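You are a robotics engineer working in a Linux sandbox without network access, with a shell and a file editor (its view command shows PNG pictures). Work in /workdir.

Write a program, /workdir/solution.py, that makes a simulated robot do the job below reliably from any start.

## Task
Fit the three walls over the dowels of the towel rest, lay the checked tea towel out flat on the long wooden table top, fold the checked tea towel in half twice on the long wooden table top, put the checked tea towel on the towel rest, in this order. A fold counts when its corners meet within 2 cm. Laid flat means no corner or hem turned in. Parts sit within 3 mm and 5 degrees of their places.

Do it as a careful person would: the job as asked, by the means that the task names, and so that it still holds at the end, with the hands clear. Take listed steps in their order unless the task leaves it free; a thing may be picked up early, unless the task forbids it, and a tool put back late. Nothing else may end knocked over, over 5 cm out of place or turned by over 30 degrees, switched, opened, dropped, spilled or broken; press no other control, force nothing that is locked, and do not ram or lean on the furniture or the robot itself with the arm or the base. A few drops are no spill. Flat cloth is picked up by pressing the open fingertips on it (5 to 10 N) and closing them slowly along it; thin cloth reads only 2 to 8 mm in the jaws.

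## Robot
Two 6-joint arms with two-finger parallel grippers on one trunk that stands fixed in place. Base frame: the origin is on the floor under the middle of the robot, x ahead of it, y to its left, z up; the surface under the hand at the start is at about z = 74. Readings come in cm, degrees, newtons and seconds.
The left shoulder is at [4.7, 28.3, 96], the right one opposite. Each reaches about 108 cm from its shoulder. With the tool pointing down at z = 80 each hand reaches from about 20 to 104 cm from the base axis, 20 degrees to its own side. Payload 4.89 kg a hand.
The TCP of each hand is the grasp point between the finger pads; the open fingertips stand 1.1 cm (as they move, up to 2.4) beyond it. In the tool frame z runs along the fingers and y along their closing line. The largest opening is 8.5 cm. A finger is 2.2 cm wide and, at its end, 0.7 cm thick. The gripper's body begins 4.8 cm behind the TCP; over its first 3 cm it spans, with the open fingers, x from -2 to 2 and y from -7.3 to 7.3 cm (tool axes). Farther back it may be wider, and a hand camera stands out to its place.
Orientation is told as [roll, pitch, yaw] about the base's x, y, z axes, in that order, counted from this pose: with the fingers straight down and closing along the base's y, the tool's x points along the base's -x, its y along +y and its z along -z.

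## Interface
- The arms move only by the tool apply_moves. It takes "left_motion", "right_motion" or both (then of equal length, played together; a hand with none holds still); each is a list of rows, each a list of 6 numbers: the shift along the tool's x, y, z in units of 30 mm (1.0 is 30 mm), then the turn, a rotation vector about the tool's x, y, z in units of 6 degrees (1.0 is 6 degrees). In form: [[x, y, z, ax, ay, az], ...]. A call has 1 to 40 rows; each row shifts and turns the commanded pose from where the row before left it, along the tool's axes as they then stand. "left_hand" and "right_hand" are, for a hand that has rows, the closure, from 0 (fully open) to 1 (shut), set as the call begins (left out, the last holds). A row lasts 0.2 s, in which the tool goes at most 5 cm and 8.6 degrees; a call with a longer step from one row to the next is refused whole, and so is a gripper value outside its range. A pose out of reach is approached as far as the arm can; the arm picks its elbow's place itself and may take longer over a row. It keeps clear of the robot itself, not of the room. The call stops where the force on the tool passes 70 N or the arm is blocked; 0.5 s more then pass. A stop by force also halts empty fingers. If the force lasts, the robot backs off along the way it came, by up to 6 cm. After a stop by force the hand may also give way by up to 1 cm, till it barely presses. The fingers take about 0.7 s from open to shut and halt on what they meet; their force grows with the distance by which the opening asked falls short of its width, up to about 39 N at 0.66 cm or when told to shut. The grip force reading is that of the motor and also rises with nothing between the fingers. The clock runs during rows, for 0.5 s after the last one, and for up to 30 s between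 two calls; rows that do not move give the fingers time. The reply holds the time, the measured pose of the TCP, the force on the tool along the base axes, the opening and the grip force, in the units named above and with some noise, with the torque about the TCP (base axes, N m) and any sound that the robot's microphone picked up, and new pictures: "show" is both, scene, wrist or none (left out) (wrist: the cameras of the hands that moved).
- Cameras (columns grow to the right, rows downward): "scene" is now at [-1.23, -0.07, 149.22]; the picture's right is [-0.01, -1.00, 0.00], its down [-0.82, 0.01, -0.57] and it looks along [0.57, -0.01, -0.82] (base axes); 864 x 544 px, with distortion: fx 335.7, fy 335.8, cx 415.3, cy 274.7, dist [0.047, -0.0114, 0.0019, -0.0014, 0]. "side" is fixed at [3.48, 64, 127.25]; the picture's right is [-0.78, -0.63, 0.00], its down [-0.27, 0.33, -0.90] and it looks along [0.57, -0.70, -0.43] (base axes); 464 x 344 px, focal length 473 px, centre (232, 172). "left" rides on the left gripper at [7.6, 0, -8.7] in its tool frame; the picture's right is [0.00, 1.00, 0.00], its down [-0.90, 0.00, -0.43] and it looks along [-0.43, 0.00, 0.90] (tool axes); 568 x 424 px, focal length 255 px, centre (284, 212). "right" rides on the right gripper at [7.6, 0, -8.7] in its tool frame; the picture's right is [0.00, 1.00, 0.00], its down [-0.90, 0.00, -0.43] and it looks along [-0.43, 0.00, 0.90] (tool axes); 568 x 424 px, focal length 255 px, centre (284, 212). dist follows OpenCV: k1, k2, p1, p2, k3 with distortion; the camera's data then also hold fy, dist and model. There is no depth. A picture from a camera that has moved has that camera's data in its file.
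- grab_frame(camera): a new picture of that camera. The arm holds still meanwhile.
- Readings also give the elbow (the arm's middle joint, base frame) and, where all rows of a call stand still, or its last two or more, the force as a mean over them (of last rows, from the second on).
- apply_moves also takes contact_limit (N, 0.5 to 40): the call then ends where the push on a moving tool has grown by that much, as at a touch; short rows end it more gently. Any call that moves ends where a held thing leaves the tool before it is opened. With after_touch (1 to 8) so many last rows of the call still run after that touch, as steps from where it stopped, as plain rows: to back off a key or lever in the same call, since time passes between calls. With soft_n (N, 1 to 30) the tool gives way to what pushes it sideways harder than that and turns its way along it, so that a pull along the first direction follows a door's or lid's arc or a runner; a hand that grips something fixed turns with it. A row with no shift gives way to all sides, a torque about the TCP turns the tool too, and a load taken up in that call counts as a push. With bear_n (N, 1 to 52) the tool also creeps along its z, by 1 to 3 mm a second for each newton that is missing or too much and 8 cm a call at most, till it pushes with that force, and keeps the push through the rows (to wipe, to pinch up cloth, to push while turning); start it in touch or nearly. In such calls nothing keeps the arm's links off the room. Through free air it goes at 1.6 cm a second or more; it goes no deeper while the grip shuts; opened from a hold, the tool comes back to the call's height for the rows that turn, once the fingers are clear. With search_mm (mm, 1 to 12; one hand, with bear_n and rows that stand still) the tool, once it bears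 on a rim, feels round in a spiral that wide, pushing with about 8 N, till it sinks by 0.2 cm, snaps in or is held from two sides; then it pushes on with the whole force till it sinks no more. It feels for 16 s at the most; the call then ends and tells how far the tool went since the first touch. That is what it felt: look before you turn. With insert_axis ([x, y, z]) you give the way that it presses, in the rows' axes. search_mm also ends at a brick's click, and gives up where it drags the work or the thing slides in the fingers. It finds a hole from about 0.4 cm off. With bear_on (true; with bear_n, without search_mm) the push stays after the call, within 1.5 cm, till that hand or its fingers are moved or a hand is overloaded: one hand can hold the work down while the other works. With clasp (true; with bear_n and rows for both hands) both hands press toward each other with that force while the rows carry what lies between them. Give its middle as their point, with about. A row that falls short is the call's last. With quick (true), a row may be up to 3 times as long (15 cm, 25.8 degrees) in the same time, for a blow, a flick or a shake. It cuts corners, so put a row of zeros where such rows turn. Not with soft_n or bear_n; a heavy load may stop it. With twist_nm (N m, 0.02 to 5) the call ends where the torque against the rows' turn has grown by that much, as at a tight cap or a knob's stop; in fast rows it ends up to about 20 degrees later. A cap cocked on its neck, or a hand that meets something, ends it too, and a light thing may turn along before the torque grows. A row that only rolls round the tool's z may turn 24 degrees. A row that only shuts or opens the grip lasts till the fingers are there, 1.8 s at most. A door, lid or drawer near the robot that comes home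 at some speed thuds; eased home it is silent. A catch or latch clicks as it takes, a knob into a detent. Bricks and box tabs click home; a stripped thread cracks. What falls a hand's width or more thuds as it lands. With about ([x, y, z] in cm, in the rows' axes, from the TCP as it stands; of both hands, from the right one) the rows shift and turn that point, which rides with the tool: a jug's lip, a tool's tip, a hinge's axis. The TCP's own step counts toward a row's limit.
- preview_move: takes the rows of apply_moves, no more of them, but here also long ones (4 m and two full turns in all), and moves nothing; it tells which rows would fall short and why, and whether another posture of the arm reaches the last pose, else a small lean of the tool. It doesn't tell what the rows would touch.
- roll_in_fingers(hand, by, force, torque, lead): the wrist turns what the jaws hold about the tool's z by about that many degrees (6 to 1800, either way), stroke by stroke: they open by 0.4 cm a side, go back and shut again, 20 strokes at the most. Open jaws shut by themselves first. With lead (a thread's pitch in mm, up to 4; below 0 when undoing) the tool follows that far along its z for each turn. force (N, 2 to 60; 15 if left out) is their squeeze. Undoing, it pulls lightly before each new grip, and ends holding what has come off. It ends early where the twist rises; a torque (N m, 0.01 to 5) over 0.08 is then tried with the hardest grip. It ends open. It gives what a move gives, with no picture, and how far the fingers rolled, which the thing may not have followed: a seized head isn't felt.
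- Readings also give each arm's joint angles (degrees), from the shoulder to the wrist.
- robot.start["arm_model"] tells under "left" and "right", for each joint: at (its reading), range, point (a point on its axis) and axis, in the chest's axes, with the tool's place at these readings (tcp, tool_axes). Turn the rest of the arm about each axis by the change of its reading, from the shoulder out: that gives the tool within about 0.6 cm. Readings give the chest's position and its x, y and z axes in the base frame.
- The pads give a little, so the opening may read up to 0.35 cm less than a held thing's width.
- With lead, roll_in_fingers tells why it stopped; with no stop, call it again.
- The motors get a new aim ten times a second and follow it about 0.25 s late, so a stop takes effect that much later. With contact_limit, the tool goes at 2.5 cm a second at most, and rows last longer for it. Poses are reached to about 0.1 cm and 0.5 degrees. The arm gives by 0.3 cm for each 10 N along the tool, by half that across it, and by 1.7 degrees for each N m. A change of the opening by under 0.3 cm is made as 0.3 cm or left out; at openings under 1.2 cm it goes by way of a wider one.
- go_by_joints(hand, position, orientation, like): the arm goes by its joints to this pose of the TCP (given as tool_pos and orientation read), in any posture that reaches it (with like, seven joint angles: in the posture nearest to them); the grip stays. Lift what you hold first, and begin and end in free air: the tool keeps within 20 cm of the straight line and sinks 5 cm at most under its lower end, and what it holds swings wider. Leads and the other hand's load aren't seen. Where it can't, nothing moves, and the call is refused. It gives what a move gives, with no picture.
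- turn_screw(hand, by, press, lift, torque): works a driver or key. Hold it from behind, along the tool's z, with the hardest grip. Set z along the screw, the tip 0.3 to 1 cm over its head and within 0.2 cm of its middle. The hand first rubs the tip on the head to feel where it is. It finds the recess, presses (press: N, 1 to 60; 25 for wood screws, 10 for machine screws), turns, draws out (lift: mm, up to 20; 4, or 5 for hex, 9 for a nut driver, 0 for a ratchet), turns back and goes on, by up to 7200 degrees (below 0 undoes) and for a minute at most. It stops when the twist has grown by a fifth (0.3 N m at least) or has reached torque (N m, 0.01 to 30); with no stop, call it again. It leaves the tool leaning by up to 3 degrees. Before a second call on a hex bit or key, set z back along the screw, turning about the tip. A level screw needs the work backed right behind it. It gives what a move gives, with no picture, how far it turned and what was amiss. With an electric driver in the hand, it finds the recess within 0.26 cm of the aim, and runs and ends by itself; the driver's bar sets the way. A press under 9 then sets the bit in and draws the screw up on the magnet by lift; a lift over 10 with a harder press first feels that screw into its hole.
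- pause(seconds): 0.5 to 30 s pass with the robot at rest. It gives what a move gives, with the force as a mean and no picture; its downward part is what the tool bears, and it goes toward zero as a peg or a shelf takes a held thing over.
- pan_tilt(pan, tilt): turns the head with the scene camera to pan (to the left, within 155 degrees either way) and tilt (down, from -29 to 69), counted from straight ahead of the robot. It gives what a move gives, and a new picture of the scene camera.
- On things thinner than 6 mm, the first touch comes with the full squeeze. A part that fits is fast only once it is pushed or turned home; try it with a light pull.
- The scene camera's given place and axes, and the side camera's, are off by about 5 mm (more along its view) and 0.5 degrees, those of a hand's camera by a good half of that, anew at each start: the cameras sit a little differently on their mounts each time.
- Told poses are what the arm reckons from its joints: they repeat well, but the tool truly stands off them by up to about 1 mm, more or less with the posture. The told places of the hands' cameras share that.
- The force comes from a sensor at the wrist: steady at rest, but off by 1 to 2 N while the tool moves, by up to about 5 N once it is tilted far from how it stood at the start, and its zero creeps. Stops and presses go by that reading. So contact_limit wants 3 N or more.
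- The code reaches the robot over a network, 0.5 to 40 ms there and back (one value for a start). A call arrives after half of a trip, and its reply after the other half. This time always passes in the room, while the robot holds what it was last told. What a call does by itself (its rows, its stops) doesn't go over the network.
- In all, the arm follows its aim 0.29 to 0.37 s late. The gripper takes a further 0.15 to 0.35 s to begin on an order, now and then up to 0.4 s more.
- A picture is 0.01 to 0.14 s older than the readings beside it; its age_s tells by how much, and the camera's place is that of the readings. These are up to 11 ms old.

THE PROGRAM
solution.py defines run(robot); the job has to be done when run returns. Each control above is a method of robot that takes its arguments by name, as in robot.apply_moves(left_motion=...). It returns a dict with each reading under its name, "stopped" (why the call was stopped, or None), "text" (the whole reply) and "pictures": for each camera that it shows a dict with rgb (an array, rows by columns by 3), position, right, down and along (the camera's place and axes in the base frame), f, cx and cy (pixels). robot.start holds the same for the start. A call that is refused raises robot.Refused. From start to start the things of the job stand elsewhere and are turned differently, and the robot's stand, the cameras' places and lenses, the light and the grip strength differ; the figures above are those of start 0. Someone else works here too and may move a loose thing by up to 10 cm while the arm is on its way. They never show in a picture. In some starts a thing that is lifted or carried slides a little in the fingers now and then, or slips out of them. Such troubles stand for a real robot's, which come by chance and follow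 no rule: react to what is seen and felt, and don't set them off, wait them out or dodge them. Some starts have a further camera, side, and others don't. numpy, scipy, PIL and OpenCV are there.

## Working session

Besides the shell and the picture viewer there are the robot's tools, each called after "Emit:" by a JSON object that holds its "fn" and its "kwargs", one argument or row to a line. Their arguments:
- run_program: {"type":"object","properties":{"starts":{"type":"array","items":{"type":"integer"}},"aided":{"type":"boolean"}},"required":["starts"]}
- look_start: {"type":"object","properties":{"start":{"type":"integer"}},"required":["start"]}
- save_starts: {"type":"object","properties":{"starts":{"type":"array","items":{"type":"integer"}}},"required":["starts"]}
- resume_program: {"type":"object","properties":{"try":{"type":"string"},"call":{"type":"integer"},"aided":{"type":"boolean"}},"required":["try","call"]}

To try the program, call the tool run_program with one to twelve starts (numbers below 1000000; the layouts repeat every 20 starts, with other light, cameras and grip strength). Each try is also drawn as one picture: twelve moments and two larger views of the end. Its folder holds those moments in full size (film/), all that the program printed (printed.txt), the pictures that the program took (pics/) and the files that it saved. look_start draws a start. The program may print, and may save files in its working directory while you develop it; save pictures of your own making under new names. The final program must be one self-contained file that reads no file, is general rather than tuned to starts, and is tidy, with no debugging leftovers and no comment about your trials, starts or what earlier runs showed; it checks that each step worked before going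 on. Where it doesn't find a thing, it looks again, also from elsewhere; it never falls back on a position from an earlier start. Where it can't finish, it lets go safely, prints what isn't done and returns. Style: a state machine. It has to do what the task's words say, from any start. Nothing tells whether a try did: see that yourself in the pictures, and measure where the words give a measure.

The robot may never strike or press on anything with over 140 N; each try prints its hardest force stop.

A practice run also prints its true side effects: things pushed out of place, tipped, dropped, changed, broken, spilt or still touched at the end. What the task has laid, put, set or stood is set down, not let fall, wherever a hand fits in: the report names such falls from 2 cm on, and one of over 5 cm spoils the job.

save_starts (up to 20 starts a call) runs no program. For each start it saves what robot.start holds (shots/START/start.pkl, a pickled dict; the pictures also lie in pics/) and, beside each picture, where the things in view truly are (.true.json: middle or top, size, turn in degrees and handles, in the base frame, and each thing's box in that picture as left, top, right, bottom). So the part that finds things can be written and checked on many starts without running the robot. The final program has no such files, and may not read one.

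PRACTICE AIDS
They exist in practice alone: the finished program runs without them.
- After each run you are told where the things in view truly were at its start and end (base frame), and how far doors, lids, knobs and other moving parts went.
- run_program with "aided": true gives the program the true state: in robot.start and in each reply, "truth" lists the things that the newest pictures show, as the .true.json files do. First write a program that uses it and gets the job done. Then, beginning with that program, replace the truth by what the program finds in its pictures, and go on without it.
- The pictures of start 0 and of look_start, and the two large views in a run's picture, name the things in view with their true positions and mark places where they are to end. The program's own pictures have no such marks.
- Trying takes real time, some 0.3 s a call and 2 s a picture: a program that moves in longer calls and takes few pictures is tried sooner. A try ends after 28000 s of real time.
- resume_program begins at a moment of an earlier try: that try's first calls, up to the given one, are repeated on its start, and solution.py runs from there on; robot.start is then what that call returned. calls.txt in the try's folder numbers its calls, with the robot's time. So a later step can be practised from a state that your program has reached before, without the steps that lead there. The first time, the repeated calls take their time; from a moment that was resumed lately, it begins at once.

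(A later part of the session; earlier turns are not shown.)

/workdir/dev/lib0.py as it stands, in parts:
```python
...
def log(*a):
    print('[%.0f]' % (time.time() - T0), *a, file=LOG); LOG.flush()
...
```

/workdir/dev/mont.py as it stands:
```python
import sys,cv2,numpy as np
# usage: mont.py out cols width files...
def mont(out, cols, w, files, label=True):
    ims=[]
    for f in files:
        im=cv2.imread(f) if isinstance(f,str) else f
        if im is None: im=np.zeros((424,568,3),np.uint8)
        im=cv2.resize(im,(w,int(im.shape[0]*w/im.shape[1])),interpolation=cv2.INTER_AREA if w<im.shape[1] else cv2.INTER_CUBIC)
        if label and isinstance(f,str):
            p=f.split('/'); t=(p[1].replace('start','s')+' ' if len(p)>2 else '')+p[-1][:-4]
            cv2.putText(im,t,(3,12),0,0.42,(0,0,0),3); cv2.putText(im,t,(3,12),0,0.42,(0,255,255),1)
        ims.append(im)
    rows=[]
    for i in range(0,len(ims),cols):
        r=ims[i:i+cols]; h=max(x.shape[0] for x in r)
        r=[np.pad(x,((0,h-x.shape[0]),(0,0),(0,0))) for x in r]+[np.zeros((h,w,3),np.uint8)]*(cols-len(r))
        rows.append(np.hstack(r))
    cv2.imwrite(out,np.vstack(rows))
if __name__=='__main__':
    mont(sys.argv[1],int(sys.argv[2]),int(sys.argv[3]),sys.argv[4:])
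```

View /workdir/v/a.png

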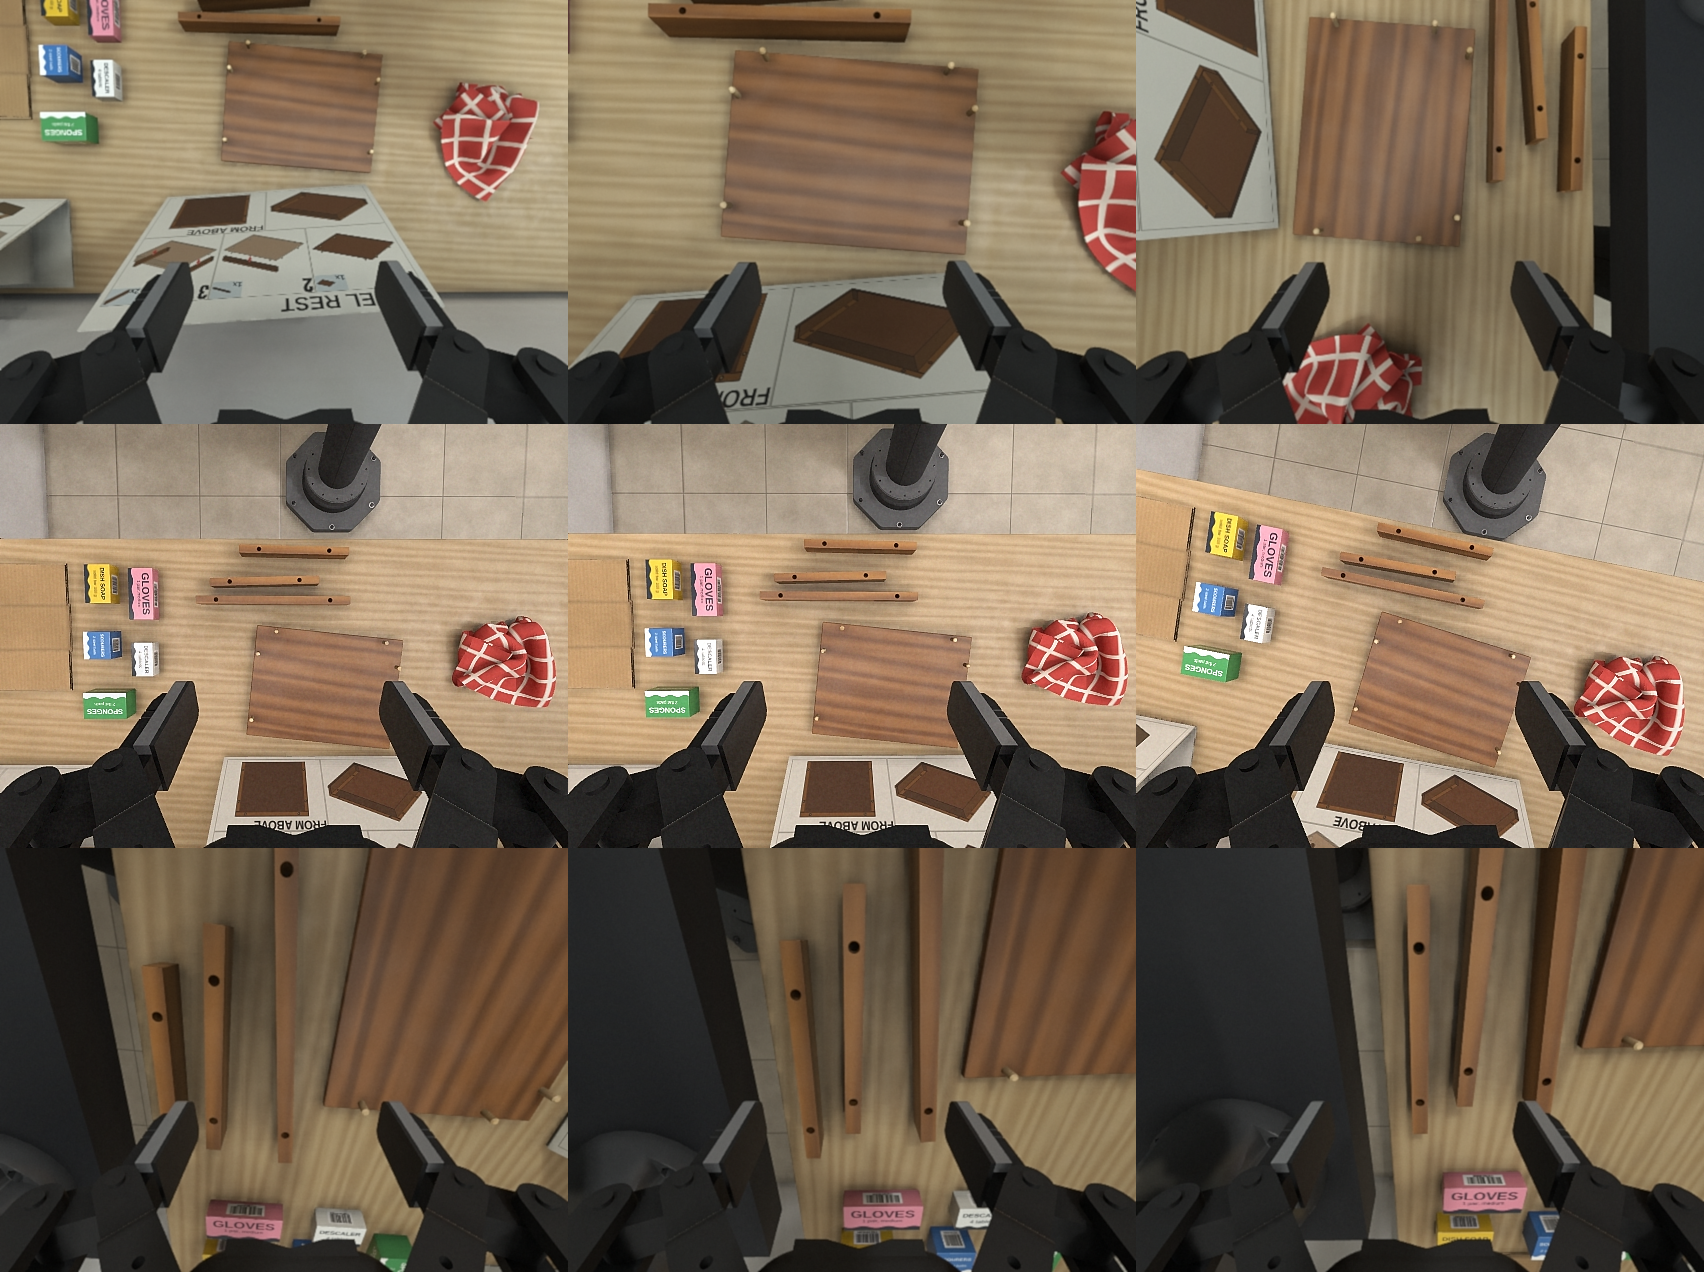

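```bash
cd /workdir; cat > dev/cam0.py <<'EOF'
import numpy as np, cv2
class View:
    def __init__(s, pic):
        s.rgb=pic['rgb']; s.R=np.array([pic['right'],pic['down'],pic['along']],float).T; s.p=np.array(pic['position'],float)
        s.f=pic['f']; s.c=np.array([pic['cx'],pic['cy']])
    def project(s,P):
        q=(np.asarray(P,float)-s.p)@s.R
        return q[...,:2]/q[...,2:]*s.f+s.c
    def plan(s,c,size,res,z,yaw=0,off=0.5):
        a=np.radians(yaw); u=np.array([np.cos(a),np.sin(a),0]); v=np.array([-np.sin(a),np.cos(a),0])
        i=(np.arange(int(size[0]/res))+.5)*res-size[0]/2; j=(np.arange(int(size[1]/res))+.5)*res-size[1]/2
        P=np.array([c[0],c[1],z])+i[None,:,None]*u-j[:,None,None]*v
        uv=(s.project(P)-off).astype(np.float32)
        return cv2.remap(s.rgb,uv[...,0],uv[...,1],cv2.INTER_CUBIC)
EOF
python3 -c "
import pickle,sys,cv2,numpy as np
sys.path.insert(0,'dev')
from cam0 import View
out=[]
for s in [0,1,13]:
    tr,v=pickle.load(open(f'runs/004_start{s}/views.pkl','rb'))
    ws=[t for t in tr if 'wall' in t['name']]
    for k in (0,1):
        w=ws[k]; im=View(v[5+k][2]).plan(w['centre'],(34,2.6),0.022,77.6,w['yaw'])
        out.append(im)
tr,v=pickle.load(open(f'runs/004_start0/views.pkl','rb'))
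r=tr[0]
V=View(v[2][2])
a=V.plan(r['centre'],(34,26.5),0.044,77.0,r['yaw']); b=V.plan(r['centre'],(34,26.5),0.044,75.2,r['yaw'])
ab=np.hstack([a,b]); ab=np.pad(ab,((0,0),(0,out[0].shape[1]-ab.shape[1]),(0,0)))
cv2.imwrite('v/a.png',np.vstack(out+[ab])[...,::-1]); print(out[0].shape,a.shape)
"
```

```text
(118, 1545, 3) (602, 772, 3)
```

View /workdir/v/a.png

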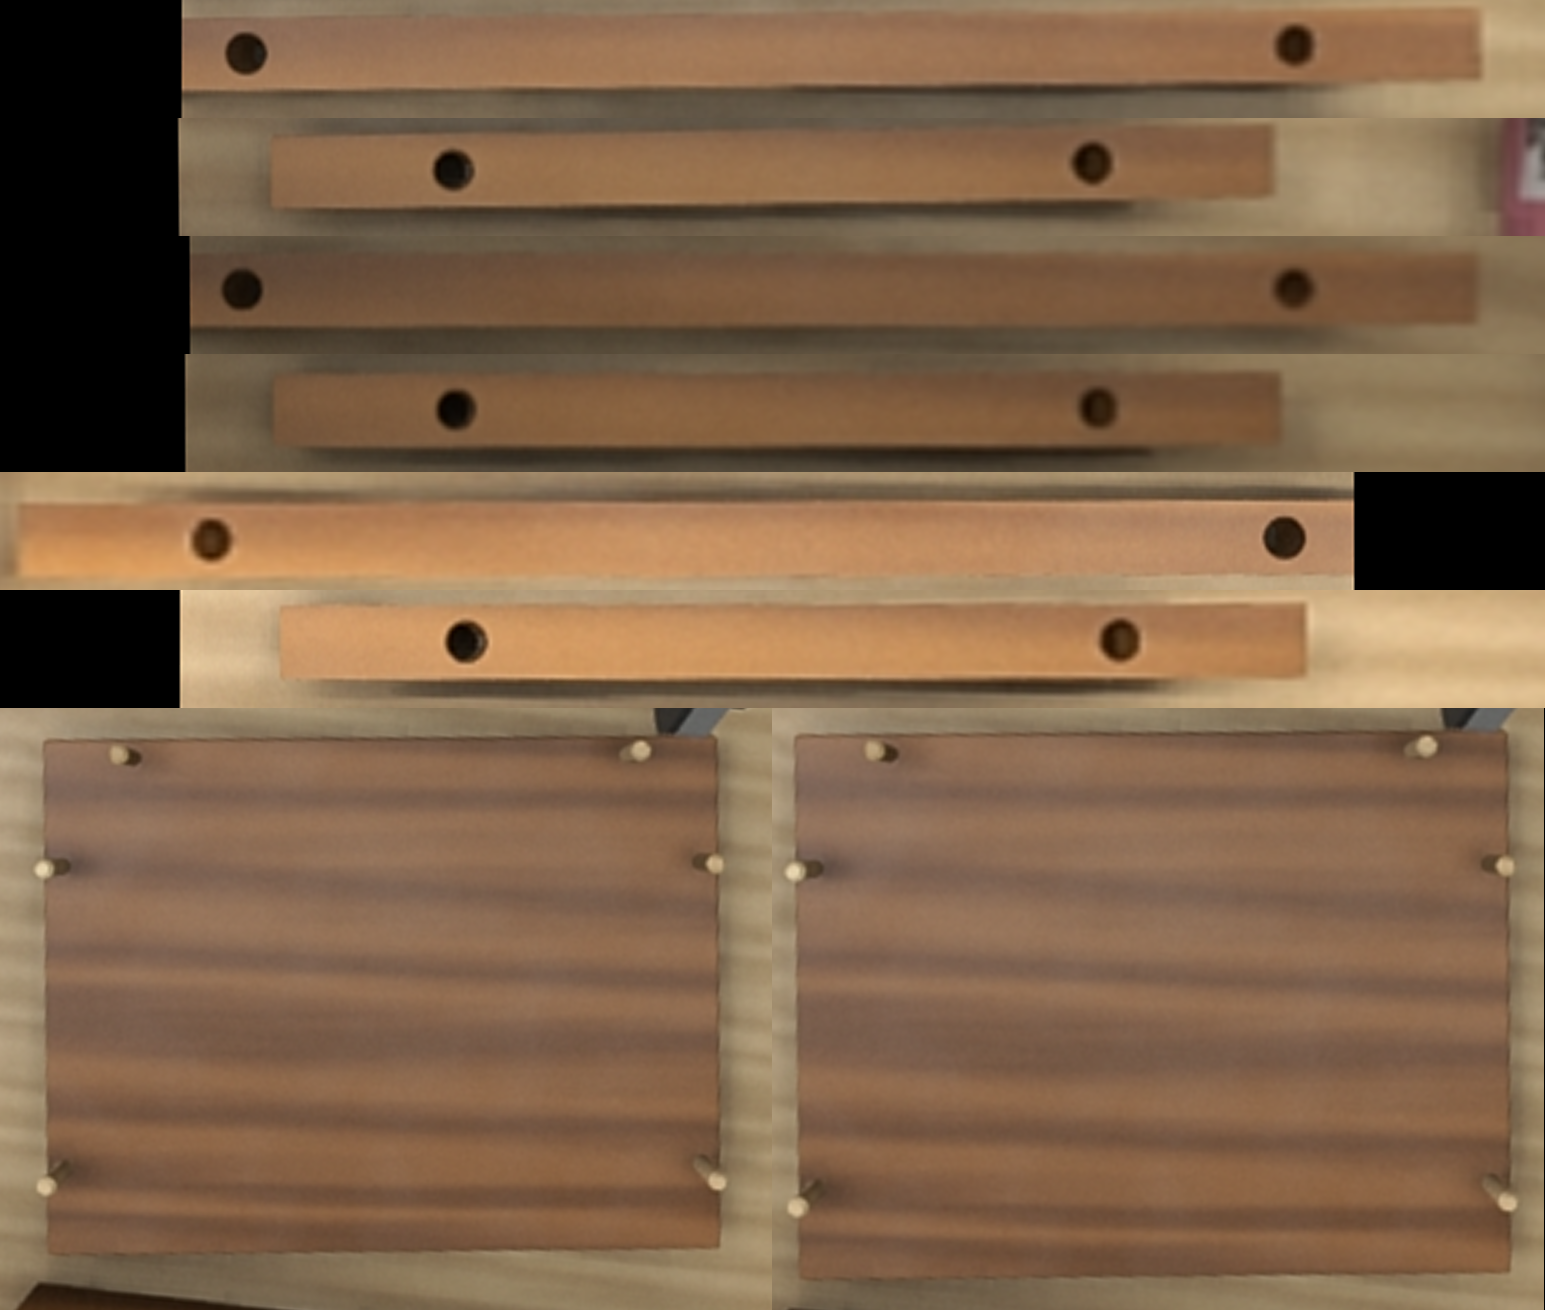

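```bash
cd /workdir; cat > dev/core.py <<'EOF'
"""Fit the walls of the towel rest, lay the tea towel out, fold it twice and put it on the rest.

Lengths are in cm and angles in degrees, in the base frame. A hand's pose is
[x, y, z, yaw, lean_x, lean_y]: the tool points down, is turned by yaw about the vertical and is
then leant by the horizontal rotation vector (lean_x, lean_y).
"""
import itertools

import cv2
import numpy as np
from scipy import ndimage
from scipy.optimize import least_squares
from scipy.spatial.transform import Rotation

TABLE = 74.0
HANDS = ("left", "right")
TOOL_DOWN = np.diag([-1.0, 1.0, -1.0])
CAMERA_IN_TOOL = np.array([7.6, 0.0, -8.7])
FULL_OPENING = 8.5


class Setback(Exception):
    """A step did not go as planned; the state machine looks again and decides anew."""


# ---------------------------------------------------------------- geometry

def heading(angle):
    return np.array([np.cos(np.radians(angle)), np.sin(np.radians(angle))])


def bearing(vector):
    return float(np.degrees(np.arctan2(vector[1], vector[0])))


def unit(vector):
    return np.asarray(vector, float) / max(np.linalg.norm(vector), 1e-9)


def across(vector):
    return np.array([-vector[1], vector[0]], float)


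def wrap(angle, period=360.0, near=0.0):
    return (angle - near + period / 2) % period - period / 2 + near


def placed(frame, local):
    """Points given in a frame (x, y, turn) on the table, in the base frame."""
    axis = heading(frame[2])
    return np.asarray(frame[:2]) + np.asarray(local, float) @ np.array([axis, across(axis)])


def pose_at(xy, z, yaw=0.0, lean=(0.0, 0.0)):
    return np.array([xy[0], xy[1], z, yaw, lean[0], lean[1]], float)


def raised(pose, by):
    return pose + np.array([0, 0, by, 0, 0, 0])


def tool_axes(pose):
    turn = Rotation.from_rotvec([pose[4], pose[5], 0], degrees=True) * Rotation.from_euler("z", pose[3], degrees=True)
    return turn.as_matrix() @ TOOL_DOWN


def lean_toward(direction, angle):
    """The lean that makes the fingers point that many degrees toward a level direction."""
    return -across(unit(direction)) * angle


# ---------------------------------------------------------------- pictures

class View:
    """A picture with its camera; fix is a correction (turn in degrees, shift) in the camera's axes."""

    def __init__(self, picture, fix=np.zeros(6)):
        self.picture = picture
        self.rgb = np.ascontiguousarray(picture["rgb"])
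        told = np.array([picture["right"], picture["down"], picture["along"]], float).T
        self.axes = told @ Rotation.from_rotvec(fix[:3], degrees=True).as_matrix()
        self.eye = np.asarray(picture["position"], float) + told @ fix[3:]
        self.focal = np.array([picture["f"], picture.get("fy", picture["f"])], float)
        self.middle = np.array([picture["cx"], picture["cy"]], float) - 0.5
        self.dist = np.array(picture.get("dist", np.zeros(5)), float)

    def project(self, points):
        seen = (np.asarray(points, float) - self.eye) @ self.axes
        x, y = np.moveaxis(seen[..., :2] / np.maximum(seen[..., 2:], 1e-3), -1, 0)
        if self.dist.any():
            k1, k2, p1, p2, k3 = self.dist
            r2 = np.minimum(x * x + y * y, 3.0)
            gain = 1 + r2 * (k1 + r2 * (k2 + r2 * k3))
            x, y = (x * gain + 2 * p1 * x * y + p2 * (r2 + 2 * x * x),
                    y * gain + 2 * p2 * x * y + p1 * (r2 + 2 * y * y))
        return np.stack([x, y], -1) * self.focal + self.middle

    def rays(self, pixels):
        flat = (np.asarray(pixels, float).reshape(-1, 1, 2) - self.middle) / self.focal
        flat = cv2.undistortPoints(flat, np.eye(3), self.dist)[:, 0]
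        return np.c_[flat, np.ones(len(flat))] @ self.axes.T

    def on_level(self, pixels, z):
        rays = self.rays(pixels)
        return (self.eye + rays * ((z - self.eye[2]) / rays[:, 2:]))[:, :2]


class Plan:
    """What a view shows on the level z, drawn from above: columns run along x, rows along y."""

    def __init__(self, view, middle, size, step, z):
        self.view, self.step, self.z = view, step, z
        count = np.round(np.broadcast_to(size, 2) / step).astype(int)
        self.origin = np.asarray(middle[:2], float) - (count - 1) * step / 2
        x, y = np.meshgrid(*(self.origin[i] + step * np.arange(count[i]) for i in range(2)))
        self.pixels = view.project(np.dstack([x, y, np.full_like(x, z)])).astype(np.float32)
        self.rgb = self.draw(view.rgb.astype(np.float32))
        self.seen = self.draw(np.ones(view.rgb.shape[:2], np.float32)) > 0.99

    def draw(self, image):
        return cv2.remap(image, self.pixels[..., 0], self.pixels[..., 1], cv2.INTER_LINEAR)

    def place(self, cells):
        return self.origin + self.step * np.asarray(cells, float)

    def cell(self, points):
        return (np.asarray(points, float) - self.origin) / self.step

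    def sample(self, image, points):
        cells = self.cell(points)
        return ndimage.map_coordinates(image.astype(np.float32), [cells[..., 1], cells[..., 0]], order=1)

    def disc(self, diameter):
        width = int(diameter / self.step) // 2 * 2 + 1
        return cv2.getStructuringElement(cv2.MORPH_ELLIPSE, (width, width))

    def opened(self, mask, diameter):
        return cv2.morphologyEx(mask.astype(np.uint8), cv2.MORPH_OPEN, self.disc(diameter)) > 0

    def closed(self, mask, diameter):
        return cv2.morphologyEx(mask.astype(np.uint8), cv2.MORPH_CLOSE, self.disc(diameter)) > 0


def tints(rgb, blur=1.0):
    """Redness, yellowness and brightness; the first two do not change in a shadow."""
    logs = np.log(cv2.GaussianBlur(rgb.astype(np.float32), (0, 0), blur) + 4.0)
    return logs[..., 0] - logs[..., 1], logs[..., 1] - logs[..., 2], logs.mean(-1)


def table_tints(plan):
    """The tints of the bare table top, as the commonest warm and pale colour in a plan."""
    red, yellow, bright = tints(plan.rgb)
    warm = plan.seen & (yellow > 0.13) & (red < 0.3) & (bright > 4.3)
    if warm.sum() < 50:
        return 0.17, 0.3, 5.0
    return tuple(float(np.median(t[warm])) for t in (red, yellow, bright))


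# ---------------------------------------------------------------- the robot

class Rig:
    """The two arms and the cameras, moved by poses in the base frame."""

    def __init__(self, robot):
        self.robot = robot
        self.now = robot.start
        self.yaw = {hand: 0.0 for hand in HANDS}
        self.fix = {camera: np.zeros(6) for camera in HANDS + ("scene",)}
        chest = np.array(robot.start["chest position"], float)
        self.base = {hand: chest + robot.start["arm_model"][hand]["point"][0] for hand in HANDS}

    def pose(self, hand):
        turn = Rotation.from_euler("xyz", self.now[hand + "_orientation"], degrees=True)
        up = turn.apply([0, 0, 1.0])
        lean = across(unit(up[:2])) * np.degrees(np.arccos(np.clip(up[2], -1, 1)))
        level = Rotation.from_rotvec([-lean[0], -lean[1], 0], degrees=True) * turn
        yaw = wrap(bearing(level.apply([1.0, 0, 0])), near=self.yaw[hand])
        return pose_at(self.now[hand + "_tool_pos"], self.now[hand + "_tool_pos"][2], yaw, lean)

    def opening(self, hand):
        return self.now[hand + "_grip_width"]

    def force(self, hand):
        return np.array(self.now[hand + "_ft_force"], float)

    def azimuth(self, hand, point):
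        """The direction of the arm's plane when its wrist is over a point."""
        offset = np.asarray(point[:2]) - self.base[hand][:2]
        side = 1 if hand == "left" else -1
        return bearing(offset) + side * np.degrees(np.arcsin(min(13.4 / np.linalg.norm(offset), 1.0)))

    def slack(self, hand, pose):
        """How far a pose lies inside the arm's reach; below zero it is out of reach."""
        fingers = tool_axes(pose)[:, 2]
        wrist = pose[:3] - 24.2 * fingers
        azimuth = self.azimuth(hand, wrist)
        outward = np.append(heading(azimuth), 0)
        last_link = unit(np.cross(fingers, np.append(across(outward), 0)))
        span = wrist - 10.0 * last_link - self.base[hand]
        stretch = np.hypot(span @ outward, span[2])
        return min(80.5 - stretch, stretch - 14.0, (160 - abs(pose[3] - azimuth)) / 5)

    def within_reach(self, hand, pose, most=30):
        """The pose, leant outward by as little as brings it within reach."""
        for angle in np.arange(0, most + 1, 3):
            leant = pose.copy()
            leant[4:] += lean_toward(heading(self.azimuth(hand, pose)), angle)
            if self.slack(hand, leant) >= 0:
                break
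        return leant

    def call(self, control, **arguments):
        self.now = getattr(self.robot, control)(**arguments)
        for hand in HANDS:
            self.yaw[hand] = self.pose(hand)[3]
        trace(self, control, arguments)  # DEV
        return self.now

    def play(self, paths, **options):
        """Runs each hand through its poses, one a row, from where it stands."""
        length = len(next(iter(paths.values())))
        rows = {}
        for hand, path in paths.items():
            poses = [self.pose(hand)] + list(path)
            axes = [tool_axes(pose) for pose in poses]
            rows[hand] = [np.r_[axes[i].T @ (poses[i + 1] - poses[i])[:3] / 3.0,
                                Rotation.from_matrix(axes[i].T @ axes[i + 1]).as_rotvec(degrees=True) / 6.0].tolist()
                          for i in range(length)]
        for first in range(0, length, 40):
            for hand in paths:
                self.yaw[hand] = paths[hand][min(first + 40, length) - 1][3]
            self.call("apply_moves", **{hand + "_motion": rows[hand][first:first + 40] for hand in paths}, **options)
            if self.now["stopped"]:
                break
        return self.now["stopped"]

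    def move(self, routes, speed=22.0, **options):
        """Moves the hands together through their waypoints, in straight lines (speed in cm/s)."""
        routes = {hand: np.vstack([self.pose(hand), np.atleast_2d(route)]) for hand, route in routes.items()}
        paths = {hand: [] for hand in routes}
        for leg, pace in enumerate(np.broadcast_to(speed, len(next(iter(routes.values()))) - 1)):
            steps = {hand: route[leg + 1] - route[leg] for hand, route in routes.items()}
            count = int(np.ceil(max(max(np.linalg.norm(step[:3]) / (0.2 * pace), np.linalg.norm(step[3:]) / 8.0, 1)
                                    for step in steps.values())))
            for hand, step in steps.items():
                paths[hand] += [routes[hand][leg] + step * (i + 1) / count for i in range(count)]
        return self.play(paths, **options)

    def go(self, routes, speed=22.0, **options):
        """A move through free air, which has to arrive."""
        stopped = self.move(routes, speed, **options)
        for hand, route in routes.items():
            miss = self.pose(hand) - np.atleast_2d(route)[-1]
            if stopped or np.linalg.norm(miss[:3]) > 1.5 or np.linalg.norm(miss[3:]) > 5:
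                raise Setback(f"the {hand} hand did not get where it was sent")

    def settle(self, hand, pose):
        """Takes up what a move has left of the way."""
        for _ in range(4):
            miss = self.pose(hand) - pose
            if np.linalg.norm(miss[:3]) < 0.03 and np.abs(miss[3:]).max() < 0.12:
                break
            self.move({hand: pose}, speed=5.0)

    def hold(self, hands, rows=1, **options):
        return self.play({hand: [self.pose(hand)] * rows for hand in hands}, **options)

    def look(self, camera):
        return View(self.robot.grab_frame(camera=camera)["pictures"][camera], self.fix[camera])


def jaws(hands, opening):
    """The arguments of a move that set these hands to an opening."""
    return {hand + "_hand": float(np.clip(1 - opening / FULL_OPENING, 0, 1)) for hand in hands}
EOF
cat > dev/wallvis.py <<'EOF'


# ---------------------------------------------------------------- finding the rest and its walls

PLATE_SIZE = np.array([31.4, 24.0])
PLATE_TOP = TABLE + 1.2
DOWEL_TOP = TABLE + 3.0
WALL_HEIGHT = 3.6
WALL_THICKNESS = 1.6
HOLE_RADIUS = 0.45
DOWEL_RADIUS = 0.38
HOLE_SPAN = {"long": 23.2, "short": 14.0}
WALL_OVERHANG = 4.0
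# Each wall's dowels in the rest's frame, whose y points from the open side to the long wall.
SEATS = (("long", np.array([[-11.6, 11.1], [11.6, 11.1]])),
         ("short", np.array([[-14.8, -7.9], [-14.8, 6.1]])),
         ("short", np.array([[14.8, -7.9], [14.8, 6.1]])))
DOWELS = np.vstack([dowels for _, dowels in SEATS])


def dark_wood(plan, table):
    red, yellow, bright = tints(plan.rgb)
    return plan.seen & (red > table[0] + 0.11) & (red < table[0] + 0.5) & (yellow > 0.12) & (bright > 3.0)


def ring_response(plan, radius):
    """At each cell, how steadily the picture darkens outward across a circle of that radius (-1 to 1)."""
    bright = tints(plan.rgb, 0.04 / plan.step)[2]
    slopes = [cv2.Sobel(bright, cv2.CV_32F, 1 - i, i, scale=0.125 / plan.step) for i in range(2)]
    size = np.hypot(*slopes) + 0.6
    reach = int((radius + 0.2) / plan.step) + 1
    offsets = np.meshgrid(*[np.arange(-reach, reach + 1) * plan.step] * 2)
    distance = np.hypot(*offsets) + 1e-6
    ring = np.exp(-0.5 * ((distance - radius) / max(0.05, 0.6 * plan.step)) ** 2)
    return -sum(cv2.filter2D(slope / size, -1, (ring / ring.sum() * offset / distance).astype(np.float32))
                for slope, offset in zip(slopes, offsets)) * plan.seen


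def find_disc(view, near, z, radius, sign, within):
    """The middle of a pale (sign 1) or dark (sign -1) disc on the level z near a place, or None."""
    plan = Plan(view, near, 2 * (within + radius + 0.3), 0.025, z)
    response = sign * ring_response(plan, radius)
    rows, columns = np.indices(response.shape)
    response[np.linalg.norm(plan.place(np.dstack([columns, rows])) - near, axis=-1) > within] = -1
    row, column = np.unravel_index(response.argmax(), response.shape)
    place = plan.place([column, row])
    if response[row, column] < 0.42 or plan.sample(ndimage.minimum_filter(plan.seen, 41), [place])[0] < 1:
        return None
    peak = np.maximum(response - 0.9 * response[row, column], 0) * (np.hypot(rows - row, columns - column) < 8)
    return plan.place(ndimage.center_of_mass(peak)[::-1])


def fit_frame(local, found):
    """The frame (x, y, turn) that best carries local points onto found ones, and each point's miss."""
    a, b = local - local.mean(0), found - found.mean(0)
    turn = bearing([np.sum(a * b), np.sum(a[:, 0] * b[:, 1] - a[:, 1] * b[:, 0])])
    frame = np.append(found.mean(0) - placed([0, 0, turn], local.mean(0)), turn)
    return frame, np.linalg.norm(placed(frame, local) - found, axis=1)


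def find_pegs(view, frame, fitted, within):
    """Where a view shows the six dowels, or the holes over them where a wall is fitted: index -> point."""
    found = {}
    for index, near in enumerate(placed(frame, DOWELS)):
        z, radius, sign = ((PLATE_TOP + WALL_HEIGHT, HOLE_RADIUS, -1) if index // 2 in fitted
                           else (DOWEL_TOP, DOWEL_RADIUS, 1))
        place = find_disc(view, near, z, radius, sign, within)
        if place is not None:
            found[index] = np.append(place, z)
    return found


def frame_from_pegs(found, tolerance):
    """The rest's frame from the most pegs that agree on it (three at least), and those pegs."""
    for count in range(len(found), 2, -1):
        for chosen in itertools.combinations(found, count):
            frame, misses = fit_frame(DOWELS[list(chosen)], np.array([found[i][:2] for i in chosen]))
            if misses.max() < tolerance:
                return frame, {i: found[i] for i in chosen}
    return None, {}


def find_plate(view):
    """The rough frame of the rest's plate, which may be half a turn out, or None."""
    plan = Plan(view, (65, -10), (110, 150), 0.3, PLATE_TOP)
    wood = dark_wood(plan, table_tints(plan)).astype(np.float32)
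    signed = np.where(plan.seen, 2 * wood - 1, 0).astype(np.float32)
    best = (0.0, None)
    for turn in range(0, 180, 3):
        kernel = np.zeros((161, 161), np.float32)
        for margin, weight in ((2.0, -1.0), (0.0, 1.0)):
            outline = placed([0, 0, turn], (PLATE_SIZE / 2 + margin) * [[1, 1], [-1, 1], [-1, -1], [1, -1]])
            cv2.fillConvexPoly(kernel, np.round(outline / plan.step + 80).astype(np.int32), weight)
        _, score, _, cell = cv2.minMaxLoc(cv2.filter2D(signed, -1, kernel / np.abs(kernel).sum(),
                                                       borderType=cv2.BORDER_CONSTANT))
        if score > best[0]:
            best = (score, np.append(plan.place(cell), turn))
    return best[1] if best[0] > 0.55 else None


def find_holes(view, z):
    """The holes that a view shows in dark wood on the level z, and that wood."""
    plan = Plan(view, view.on_level([view.middle], z)[0], 100, 0.1, z)
    wood = dark_wood(plan, table_tints(plan))
    response = -ring_response(plan, HOLE_RADIUS)
    peaks = (response == ndimage.maximum_filter(response, 11)) & (response > 0.45)
    peaks &= cv2.blur(wood.astype(np.float32), (15, 15)) > 0.4
    return plan.place(np.argwhere(peaks)[:, ::-1]), plan, wood


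def find_walls(view):
    """The walls that stand on the table in a view: (kind, its two holes)."""
    z = TABLE + WALL_HEIGHT
    holes, plan, wood = find_holes(view, z)
    walls = []
    for pair in itertools.combinations(holes, 2):
        span = np.linalg.norm(pair[1] - pair[0])
        kind = min(HOLE_SPAN, key=lambda name: abs(HOLE_SPAN[name] - span))
        if abs(span / HOLE_SPAN[kind] - 1) > 0.045:
            continue
        axis = unit(pair[1] - pair[0])
        along = np.arange(-WALL_OVERHANG + 1, span + WALL_OVERHANG - 1, 0.2)
        along = along[(np.abs(along) > 0.9) & (np.abs(along - span) > 0.9)]
        top = pair[0] + along[:, None] * axis
        top = top[plan.sample(plan.seen, top) > 0.99]
        bright = plan.sample(tints(plan.rgb)[2], top)
        if plan.sample(wood, top).mean() > 0.9 and np.abs(bright - ndimage.median_filter(bright, 25)).max() < 0.2:
            walls.append((kind, np.array(pair)))
    return walls


def calibrate(sightings):
    """The camera correction under which sightings (picture, name, pixel, level) of fixed points agree."""
    def misses(fix):
        places = {}
        for picture, name, pixel, z in sightings:
            places.setdefault(name, []).append(View(picture, fix).on_level([pixel], z)[0])
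        spread = np.vstack([np.array(group) - np.mean(group, axis=0) for group in places.values()])
        return np.r_[spread.ravel() / 0.04, fix / 0.6]

    solved = least_squares(misses, np.zeros(6), loss="soft_l1", diff_step=None, x_scale=0.3)
    return solved.x, 0.04 * float(np.median(np.abs(solved.fun[:-6])))
EOF
cat > dev/t1.py <<'EOF'
import pickle,time
exec(open('dev/core.py').read()+open('dev/wallvis.py').read())
np.set_printoptions(precision=2,suppress=True,linewidth=200)
for s in [0,1,6,10,13,16,19,29]:
    tr,v=pickle.load(open(f'runs/004_start{s}/views.pkl','rb'))
    r=tr[0]; fr=np.array([*r['centre'][:2],r['yaw']])
    st=pickle.load(open(f'shots/{s%20}/start.pkl','rb'))
    t=time.time(); a=find_plate(View(st['pictures']['scene'])); t1=time.time()-t
    print(s,fr,'scene',a,'%.2f'%t1,'survey',find_plate(View(v[0][2])))
    sight=[]
    ws=[t for t in tr if 'wall' in t['name']]
    for tag,rd,p in v:
        V=View(p); pg=find_pegs(V,fr,(),1.2); f,ok=frame_from_pegs(pg,0.35)
        pg2=find_pegs(V,fr+[0,0,180],(),1.2); f2,ok2=frame_from_pegs(pg2,0.35)
        t=time.time(); W=find_walls(V)
        if s in (0,16): print('  ',tag,list(pg),list(ok),f,'flip',list(ok2),[(k,h.mean(0)) for k,h in W],'%.2f'%(time.time()-t))
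        else: print(tag,len(ok),len(ok2),len(W),end='; ')
        for i,P in ok.items(): sight.append((p,i,V.project(P),P[2]))
    t=time.time(); fix,e=calibrate(sight); print('\n  fix',fix,'%.3f'%e,len(sight),'%.2f'%(time.time()-t))
    pts={}
    for p,n,px,z in sight: pts.setdefault(n,[]).append(View(p,fix).on_level([px],z)[0])
    P=np.array([np.median(pts[i],0) for i in range(6)]); f,m=fit_frame(DOWELS,P)
    ax=heading(f[2]); print('  frame',f,'local',((P-f[:2])@np.array([ax,across(ax)]).T).ravel())
EOF
python3 dev/t1.py
```

```text
0 [ 59.5 -20.5 -85. ] scene [ 57.5  -20.05  93.  ] 0.42 survey None
   survey [0, 1, 2, 3, 4, 5] [0, 1, 2, 3, 4, 5] [ 59.58 -20.22 -84.64] flip [] [('short', array([ 38.58, -25.4 ])), ('long', array([ 42.88, -20.45]))] 0.46
   mid [0, 1, 2, 3, 4, 5] [0, 1, 2, 3, 4, 5] [ 59.65 -20.15 -84.53] flip [] [('short', array([ 38.7 , -25.36])), ('long', array([ 42.95, -20.46])), ('short', array([ 32.85, -13.51]))] 0.53
   rest0 [0, 1, 2, 3, 4, 5] [0, 1, 2, 3, 4, 5] [ 59.67 -20.24 -84.6 ] flip [] [('long', array([ 43.04, -20.52]))] 0.26
   rest90 [0, 1, 2, 3, 4, 5] [0, 1, 2, 3, 4, 5] [ 59.35 -20.4  -84.53] flip [] [('short', array([ 38.41, -25.68])), ('long', array([ 42.66, -20.78])), ('short', array([ 32.56, -13.78]))] 0.38
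   rest-90 [0, 1, 2, 3, 4, 5] [0, 1, 2, 3, 4, 5] [ 59.8  -20.44 -84.55] flip [] [('short', array([ 38.9 , -25.63])), ('long', array([ 43.15, -20.68])), ('short', array([ 33.15, -13.83]))] 0.37
   hover [4, 5] [] None flip [] [('short', array([ 38.87, -25.61]))] 0.45
   hover [5] [] None flip [] [('short', array([ 38.81, -25.62]))] 0.35
   hover [2, 4] [] None flip [] [('short', array([ 38.94, -25.6 ])), ('short', array([ 33.09, -13.75]))] 0.57

  fix [-0.04 -0.25  0.55 -0.17 -0.06 -0.05] 0.018 30 0.06
  frame [ 59.61 -20.49 -85.14] local [-11.51  11.1   11.5   11.1  -14.77  -7.87 -14.8    6.09  14.79  -7.9   14.79   6.1 ]
1 [ 50.6 -16.2 -89. ] scene [ 50.6  -16.75  90.  ] 0.39 survey [ 50.   -16.15  90.  ]
survey 6 0 1; mid 6 0 3; rest0 6 0 0; rest90 6 0 0; rest-90 6 0 3; hover 3 0 1; hover 0 0 2; hover 0 0 1; 
  fix [-0.34 -0.34  0.82 -0.17 -0.22  0.14] 0.020 33 0.08
  frame [ 50.48 -16.27 -89.63] local [-11.47  11.06  11.44  11.06 -14.7   -7.84 -14.74   6.1   14.71  -7.87  14.76   6.1 ]
6 [ 63.9 -26.7  89. ] scene [ 63.5  -26.05  90.  ] 0.43 survey [ 63.5  -26.35  90.  ]
survey 6 0 3; mid 6 0 4; rest0 6 0 1; rest90 6 4 1; rest-90 6 0 0; hover 6 0 0; hover 6 0 0; hover 6 0 0; 
  fix [-0.11 -0.23 -0.04 -0.23 -0.14  0.  ] 0.025 48 0.07
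  frame [ 63.75 -26.66  88.92] local [-11.52  11.12  11.56  11.11 -14.83  -7.93 -14.85   6.1   14.82  -7.91  14.82   6.11]
10 [ 80.9 -15.   84. ] scene [ 81.5  -14.35  84.  ] 0.42 survey [ 81.2  -14.95  84.  ]
survey 5 0 3; mid 5 0 4; rest0 5 0 3; rest90 5 0 3; rest-90 5 0 1; hover 3 0 2; hover 0 0 1; hover 0 0 3; 
  fix [ 0.27  0.01  0.11 -0.24  0.02  0.15] 0.012 28 0.05
  frame [ 80.94 -15.04  83.95] local [-11.51  11.11  11.52  11.08 -14.81  -7.9  -14.81   6.09  14.82  -7.9   14.79   6.11]
13 [ 70.6 -21.3 -91. ] scene [ 69.8  -20.95  90.  ] 0.41 survey [ 70.7  -21.25  90.  ]
survey 6 0 12; mid 6 0 15; rest0 6 0 1; rest90 6 0 2; rest-90 6 0 3; hover 0 0 0; hover 0 0 2; hover 0 0 10; 
  fix [-0.06 -0.41  0.21 -0.03 -0.5   0.17] 0.015 30 0.07
  frame [ 70.56 -21.32 -90.65] local [-11.52  11.11  11.5   11.08 -14.8   -7.92 -14.8    6.12  14.81  -7.91  14.81   6.12]
16 [ 49.7 -23.6  85. ] scene [ 49.7  -24.25  87.  ] 0.38 survey [ 50.   -23.65  87.  ]
   survey [0, 1, 2, 3, 4, 5] [0, 1, 2, 3, 4, 5] [ 49.98 -23.75  85.61] flip [] [('long', array([ 33.9 , -32.08]))] 0.36
   mid [0, 1, 2, 3, 4, 5] [0, 1, 2, 3, 4, 5] [ 50.09 -23.65  85.58] flip [] [('long', array([ 34.01, -32.02])), ('short', array([ 29.21, -32.97])), ('short', array([ 23.51, -25.97]))] 0.48
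   rest0 [0, 1, 2, 3, 4, 5] [0, 1, 2, 3, 4, 5] [ 50.02 -23.69  85.58] flip [] [('long', array([ 33.94, -32.04]))] 0.22
   rest90 [0, 1, 2, 3, 4, 5] [0, 1, 2, 3, 4, 5] [ 49.8  -23.17  85.56] flip [] [('short', array([ 28.9, -32.5])), ('short', array([ 23.2 , -25.55]))] 0.31
   rest-90 [0, 1, 2, 3, 4, 5] [0, 1, 2, 3, 4, 5] [ 49.52 -24.05  85.59] flip [] [('long', array([ 33.45, -32.35])), ('long', array([ 34.8, -30. ])), ('short', array([ 22.9, -26.3]))] 0.47
   hover [0, 2, 3] [0, 2, 3] [ 49.76 -23.79  85.39] flip [] [('long', array([ 33.61, -32.15])), ('short', array([ 28.71, -33.15])), ('short', array([ 22.91, -25.95]))] 0.30
   hover [0, 2, 3] [0, 2, 3] [ 49.86 -23.75  85.41] flip [] [('long', array([ 33.78, -32.11])), ('short', array([ 28.88, -33.06]))] 0.39
   hover [0, 3] [] None flip [] [('short', array([ 28.94, -33.19])), ('short', array([ 23.19, -26.04])), ('short', array([ 35.84, -24.84])), ('short', array([ 36.04, -21.94]))] 0.92

  fix [ 0.17 -0.09  0.68  0.04 -0.35  0.28] 0.027 36 0.06
  frame [ 49.64 -23.61  84.89] local [-11.45  11.08  11.47  11.07 -14.74  -7.87 -14.74   6.1   14.76  -7.89  14.7    6.11]
19 [ 59.2 -17.7  91. ] scene [ 59.6  -18.25  90.  ] 0.40 survey None
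survey 6 0 4; mid 6 0 5; rest0 6 0 1; rest90 6 0 6; rest-90 5 0 3; hover 5 0 4; hover 5 0 3; hover 6 0 3; 
  fix [ 0.39 -0.02  0.31  0.16 -0.09  0.07] 0.017 45 0.07
  frame [ 59.26 -17.55  91.37] local [-11.52  11.09  11.53  11.09 -14.83  -7.9  -14.82   6.1   14.83  -7.92  14.82   6.13]
29 [ 61.6 -28.4 -86. ] scene [ 62.   -29.35  93.  ] 0.41 survey [ 61.7  -28.15  96.  ]
survey 6 0 3; mid 6 0 3; rest0 6 0 2; rest90 6 0 3; rest-90 5 0 0; hover 5 0 0; hover 5 0 0; hover 5 0 0; 
  fix [-0.08 -0.12  0.02 -0.03 -0.35 -0.32] 0.016 44 0.08
  frame [ 61.52 -28.43 -86.15] local [-11.49  11.06  11.48  11.07 -14.78  -7.86 -14.76   6.11  14.78  -7.89  14.76   6.11]
```

```bash
cd /workdir; cat > dev/t2.py <<'EOF'
import pickle,time,sys
sys.path.insert(0,'dev')
from mont import mont
exec(open('dev/core.py').read()+open('dev/wallvis.py').read())
ims=[]
for s,k in [(13,1),(0,0),(19,3),(16,7),(29,4),(1,3)]:
    tr,v=pickle.load(open(f'runs/004_start{s}/views.pkl','rb'))
    V=View(v[k][2]); holes,plan,wood=find_holes(V,77.6)
    print(s,table_tints(plan))
    im=plan.rgb.astype(np.uint8)[...,::-1].copy()
    cs,_=cv2.findContours(wood.astype(np.uint8),cv2.RETR_LIST,cv2.CHAIN_APPROX_NONE); cv2.drawContours(im,cs,-1,(255,0,0),1)
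    for h in holes: cv2.circle(im,tuple(plan.cell(h).astype(int)),9,(0,255,0),2)
    ims.append(im[100:900,100:900])
mont('v/a.png',3,560,ims)
EOF
python3 dev/t2.py
```

```text
13 (0.15368223190307617, 0.2614912986755371, 5.077084064483643)
0 (0.13804054260253906, 0.2542414665222168, 4.9164605140686035)
19 (0.1828169822692871, 0.23983049392700195, 4.83146333694458)
16 (0.11454200744628906, 0.26486659049987793, 4.855630874633789)
29 (0.10419988632202148, 0.24099516868591309, 4.9642229080200195)
1 (0.15704679489135742, 0.2763504981994629, 4.615462779998779)
```

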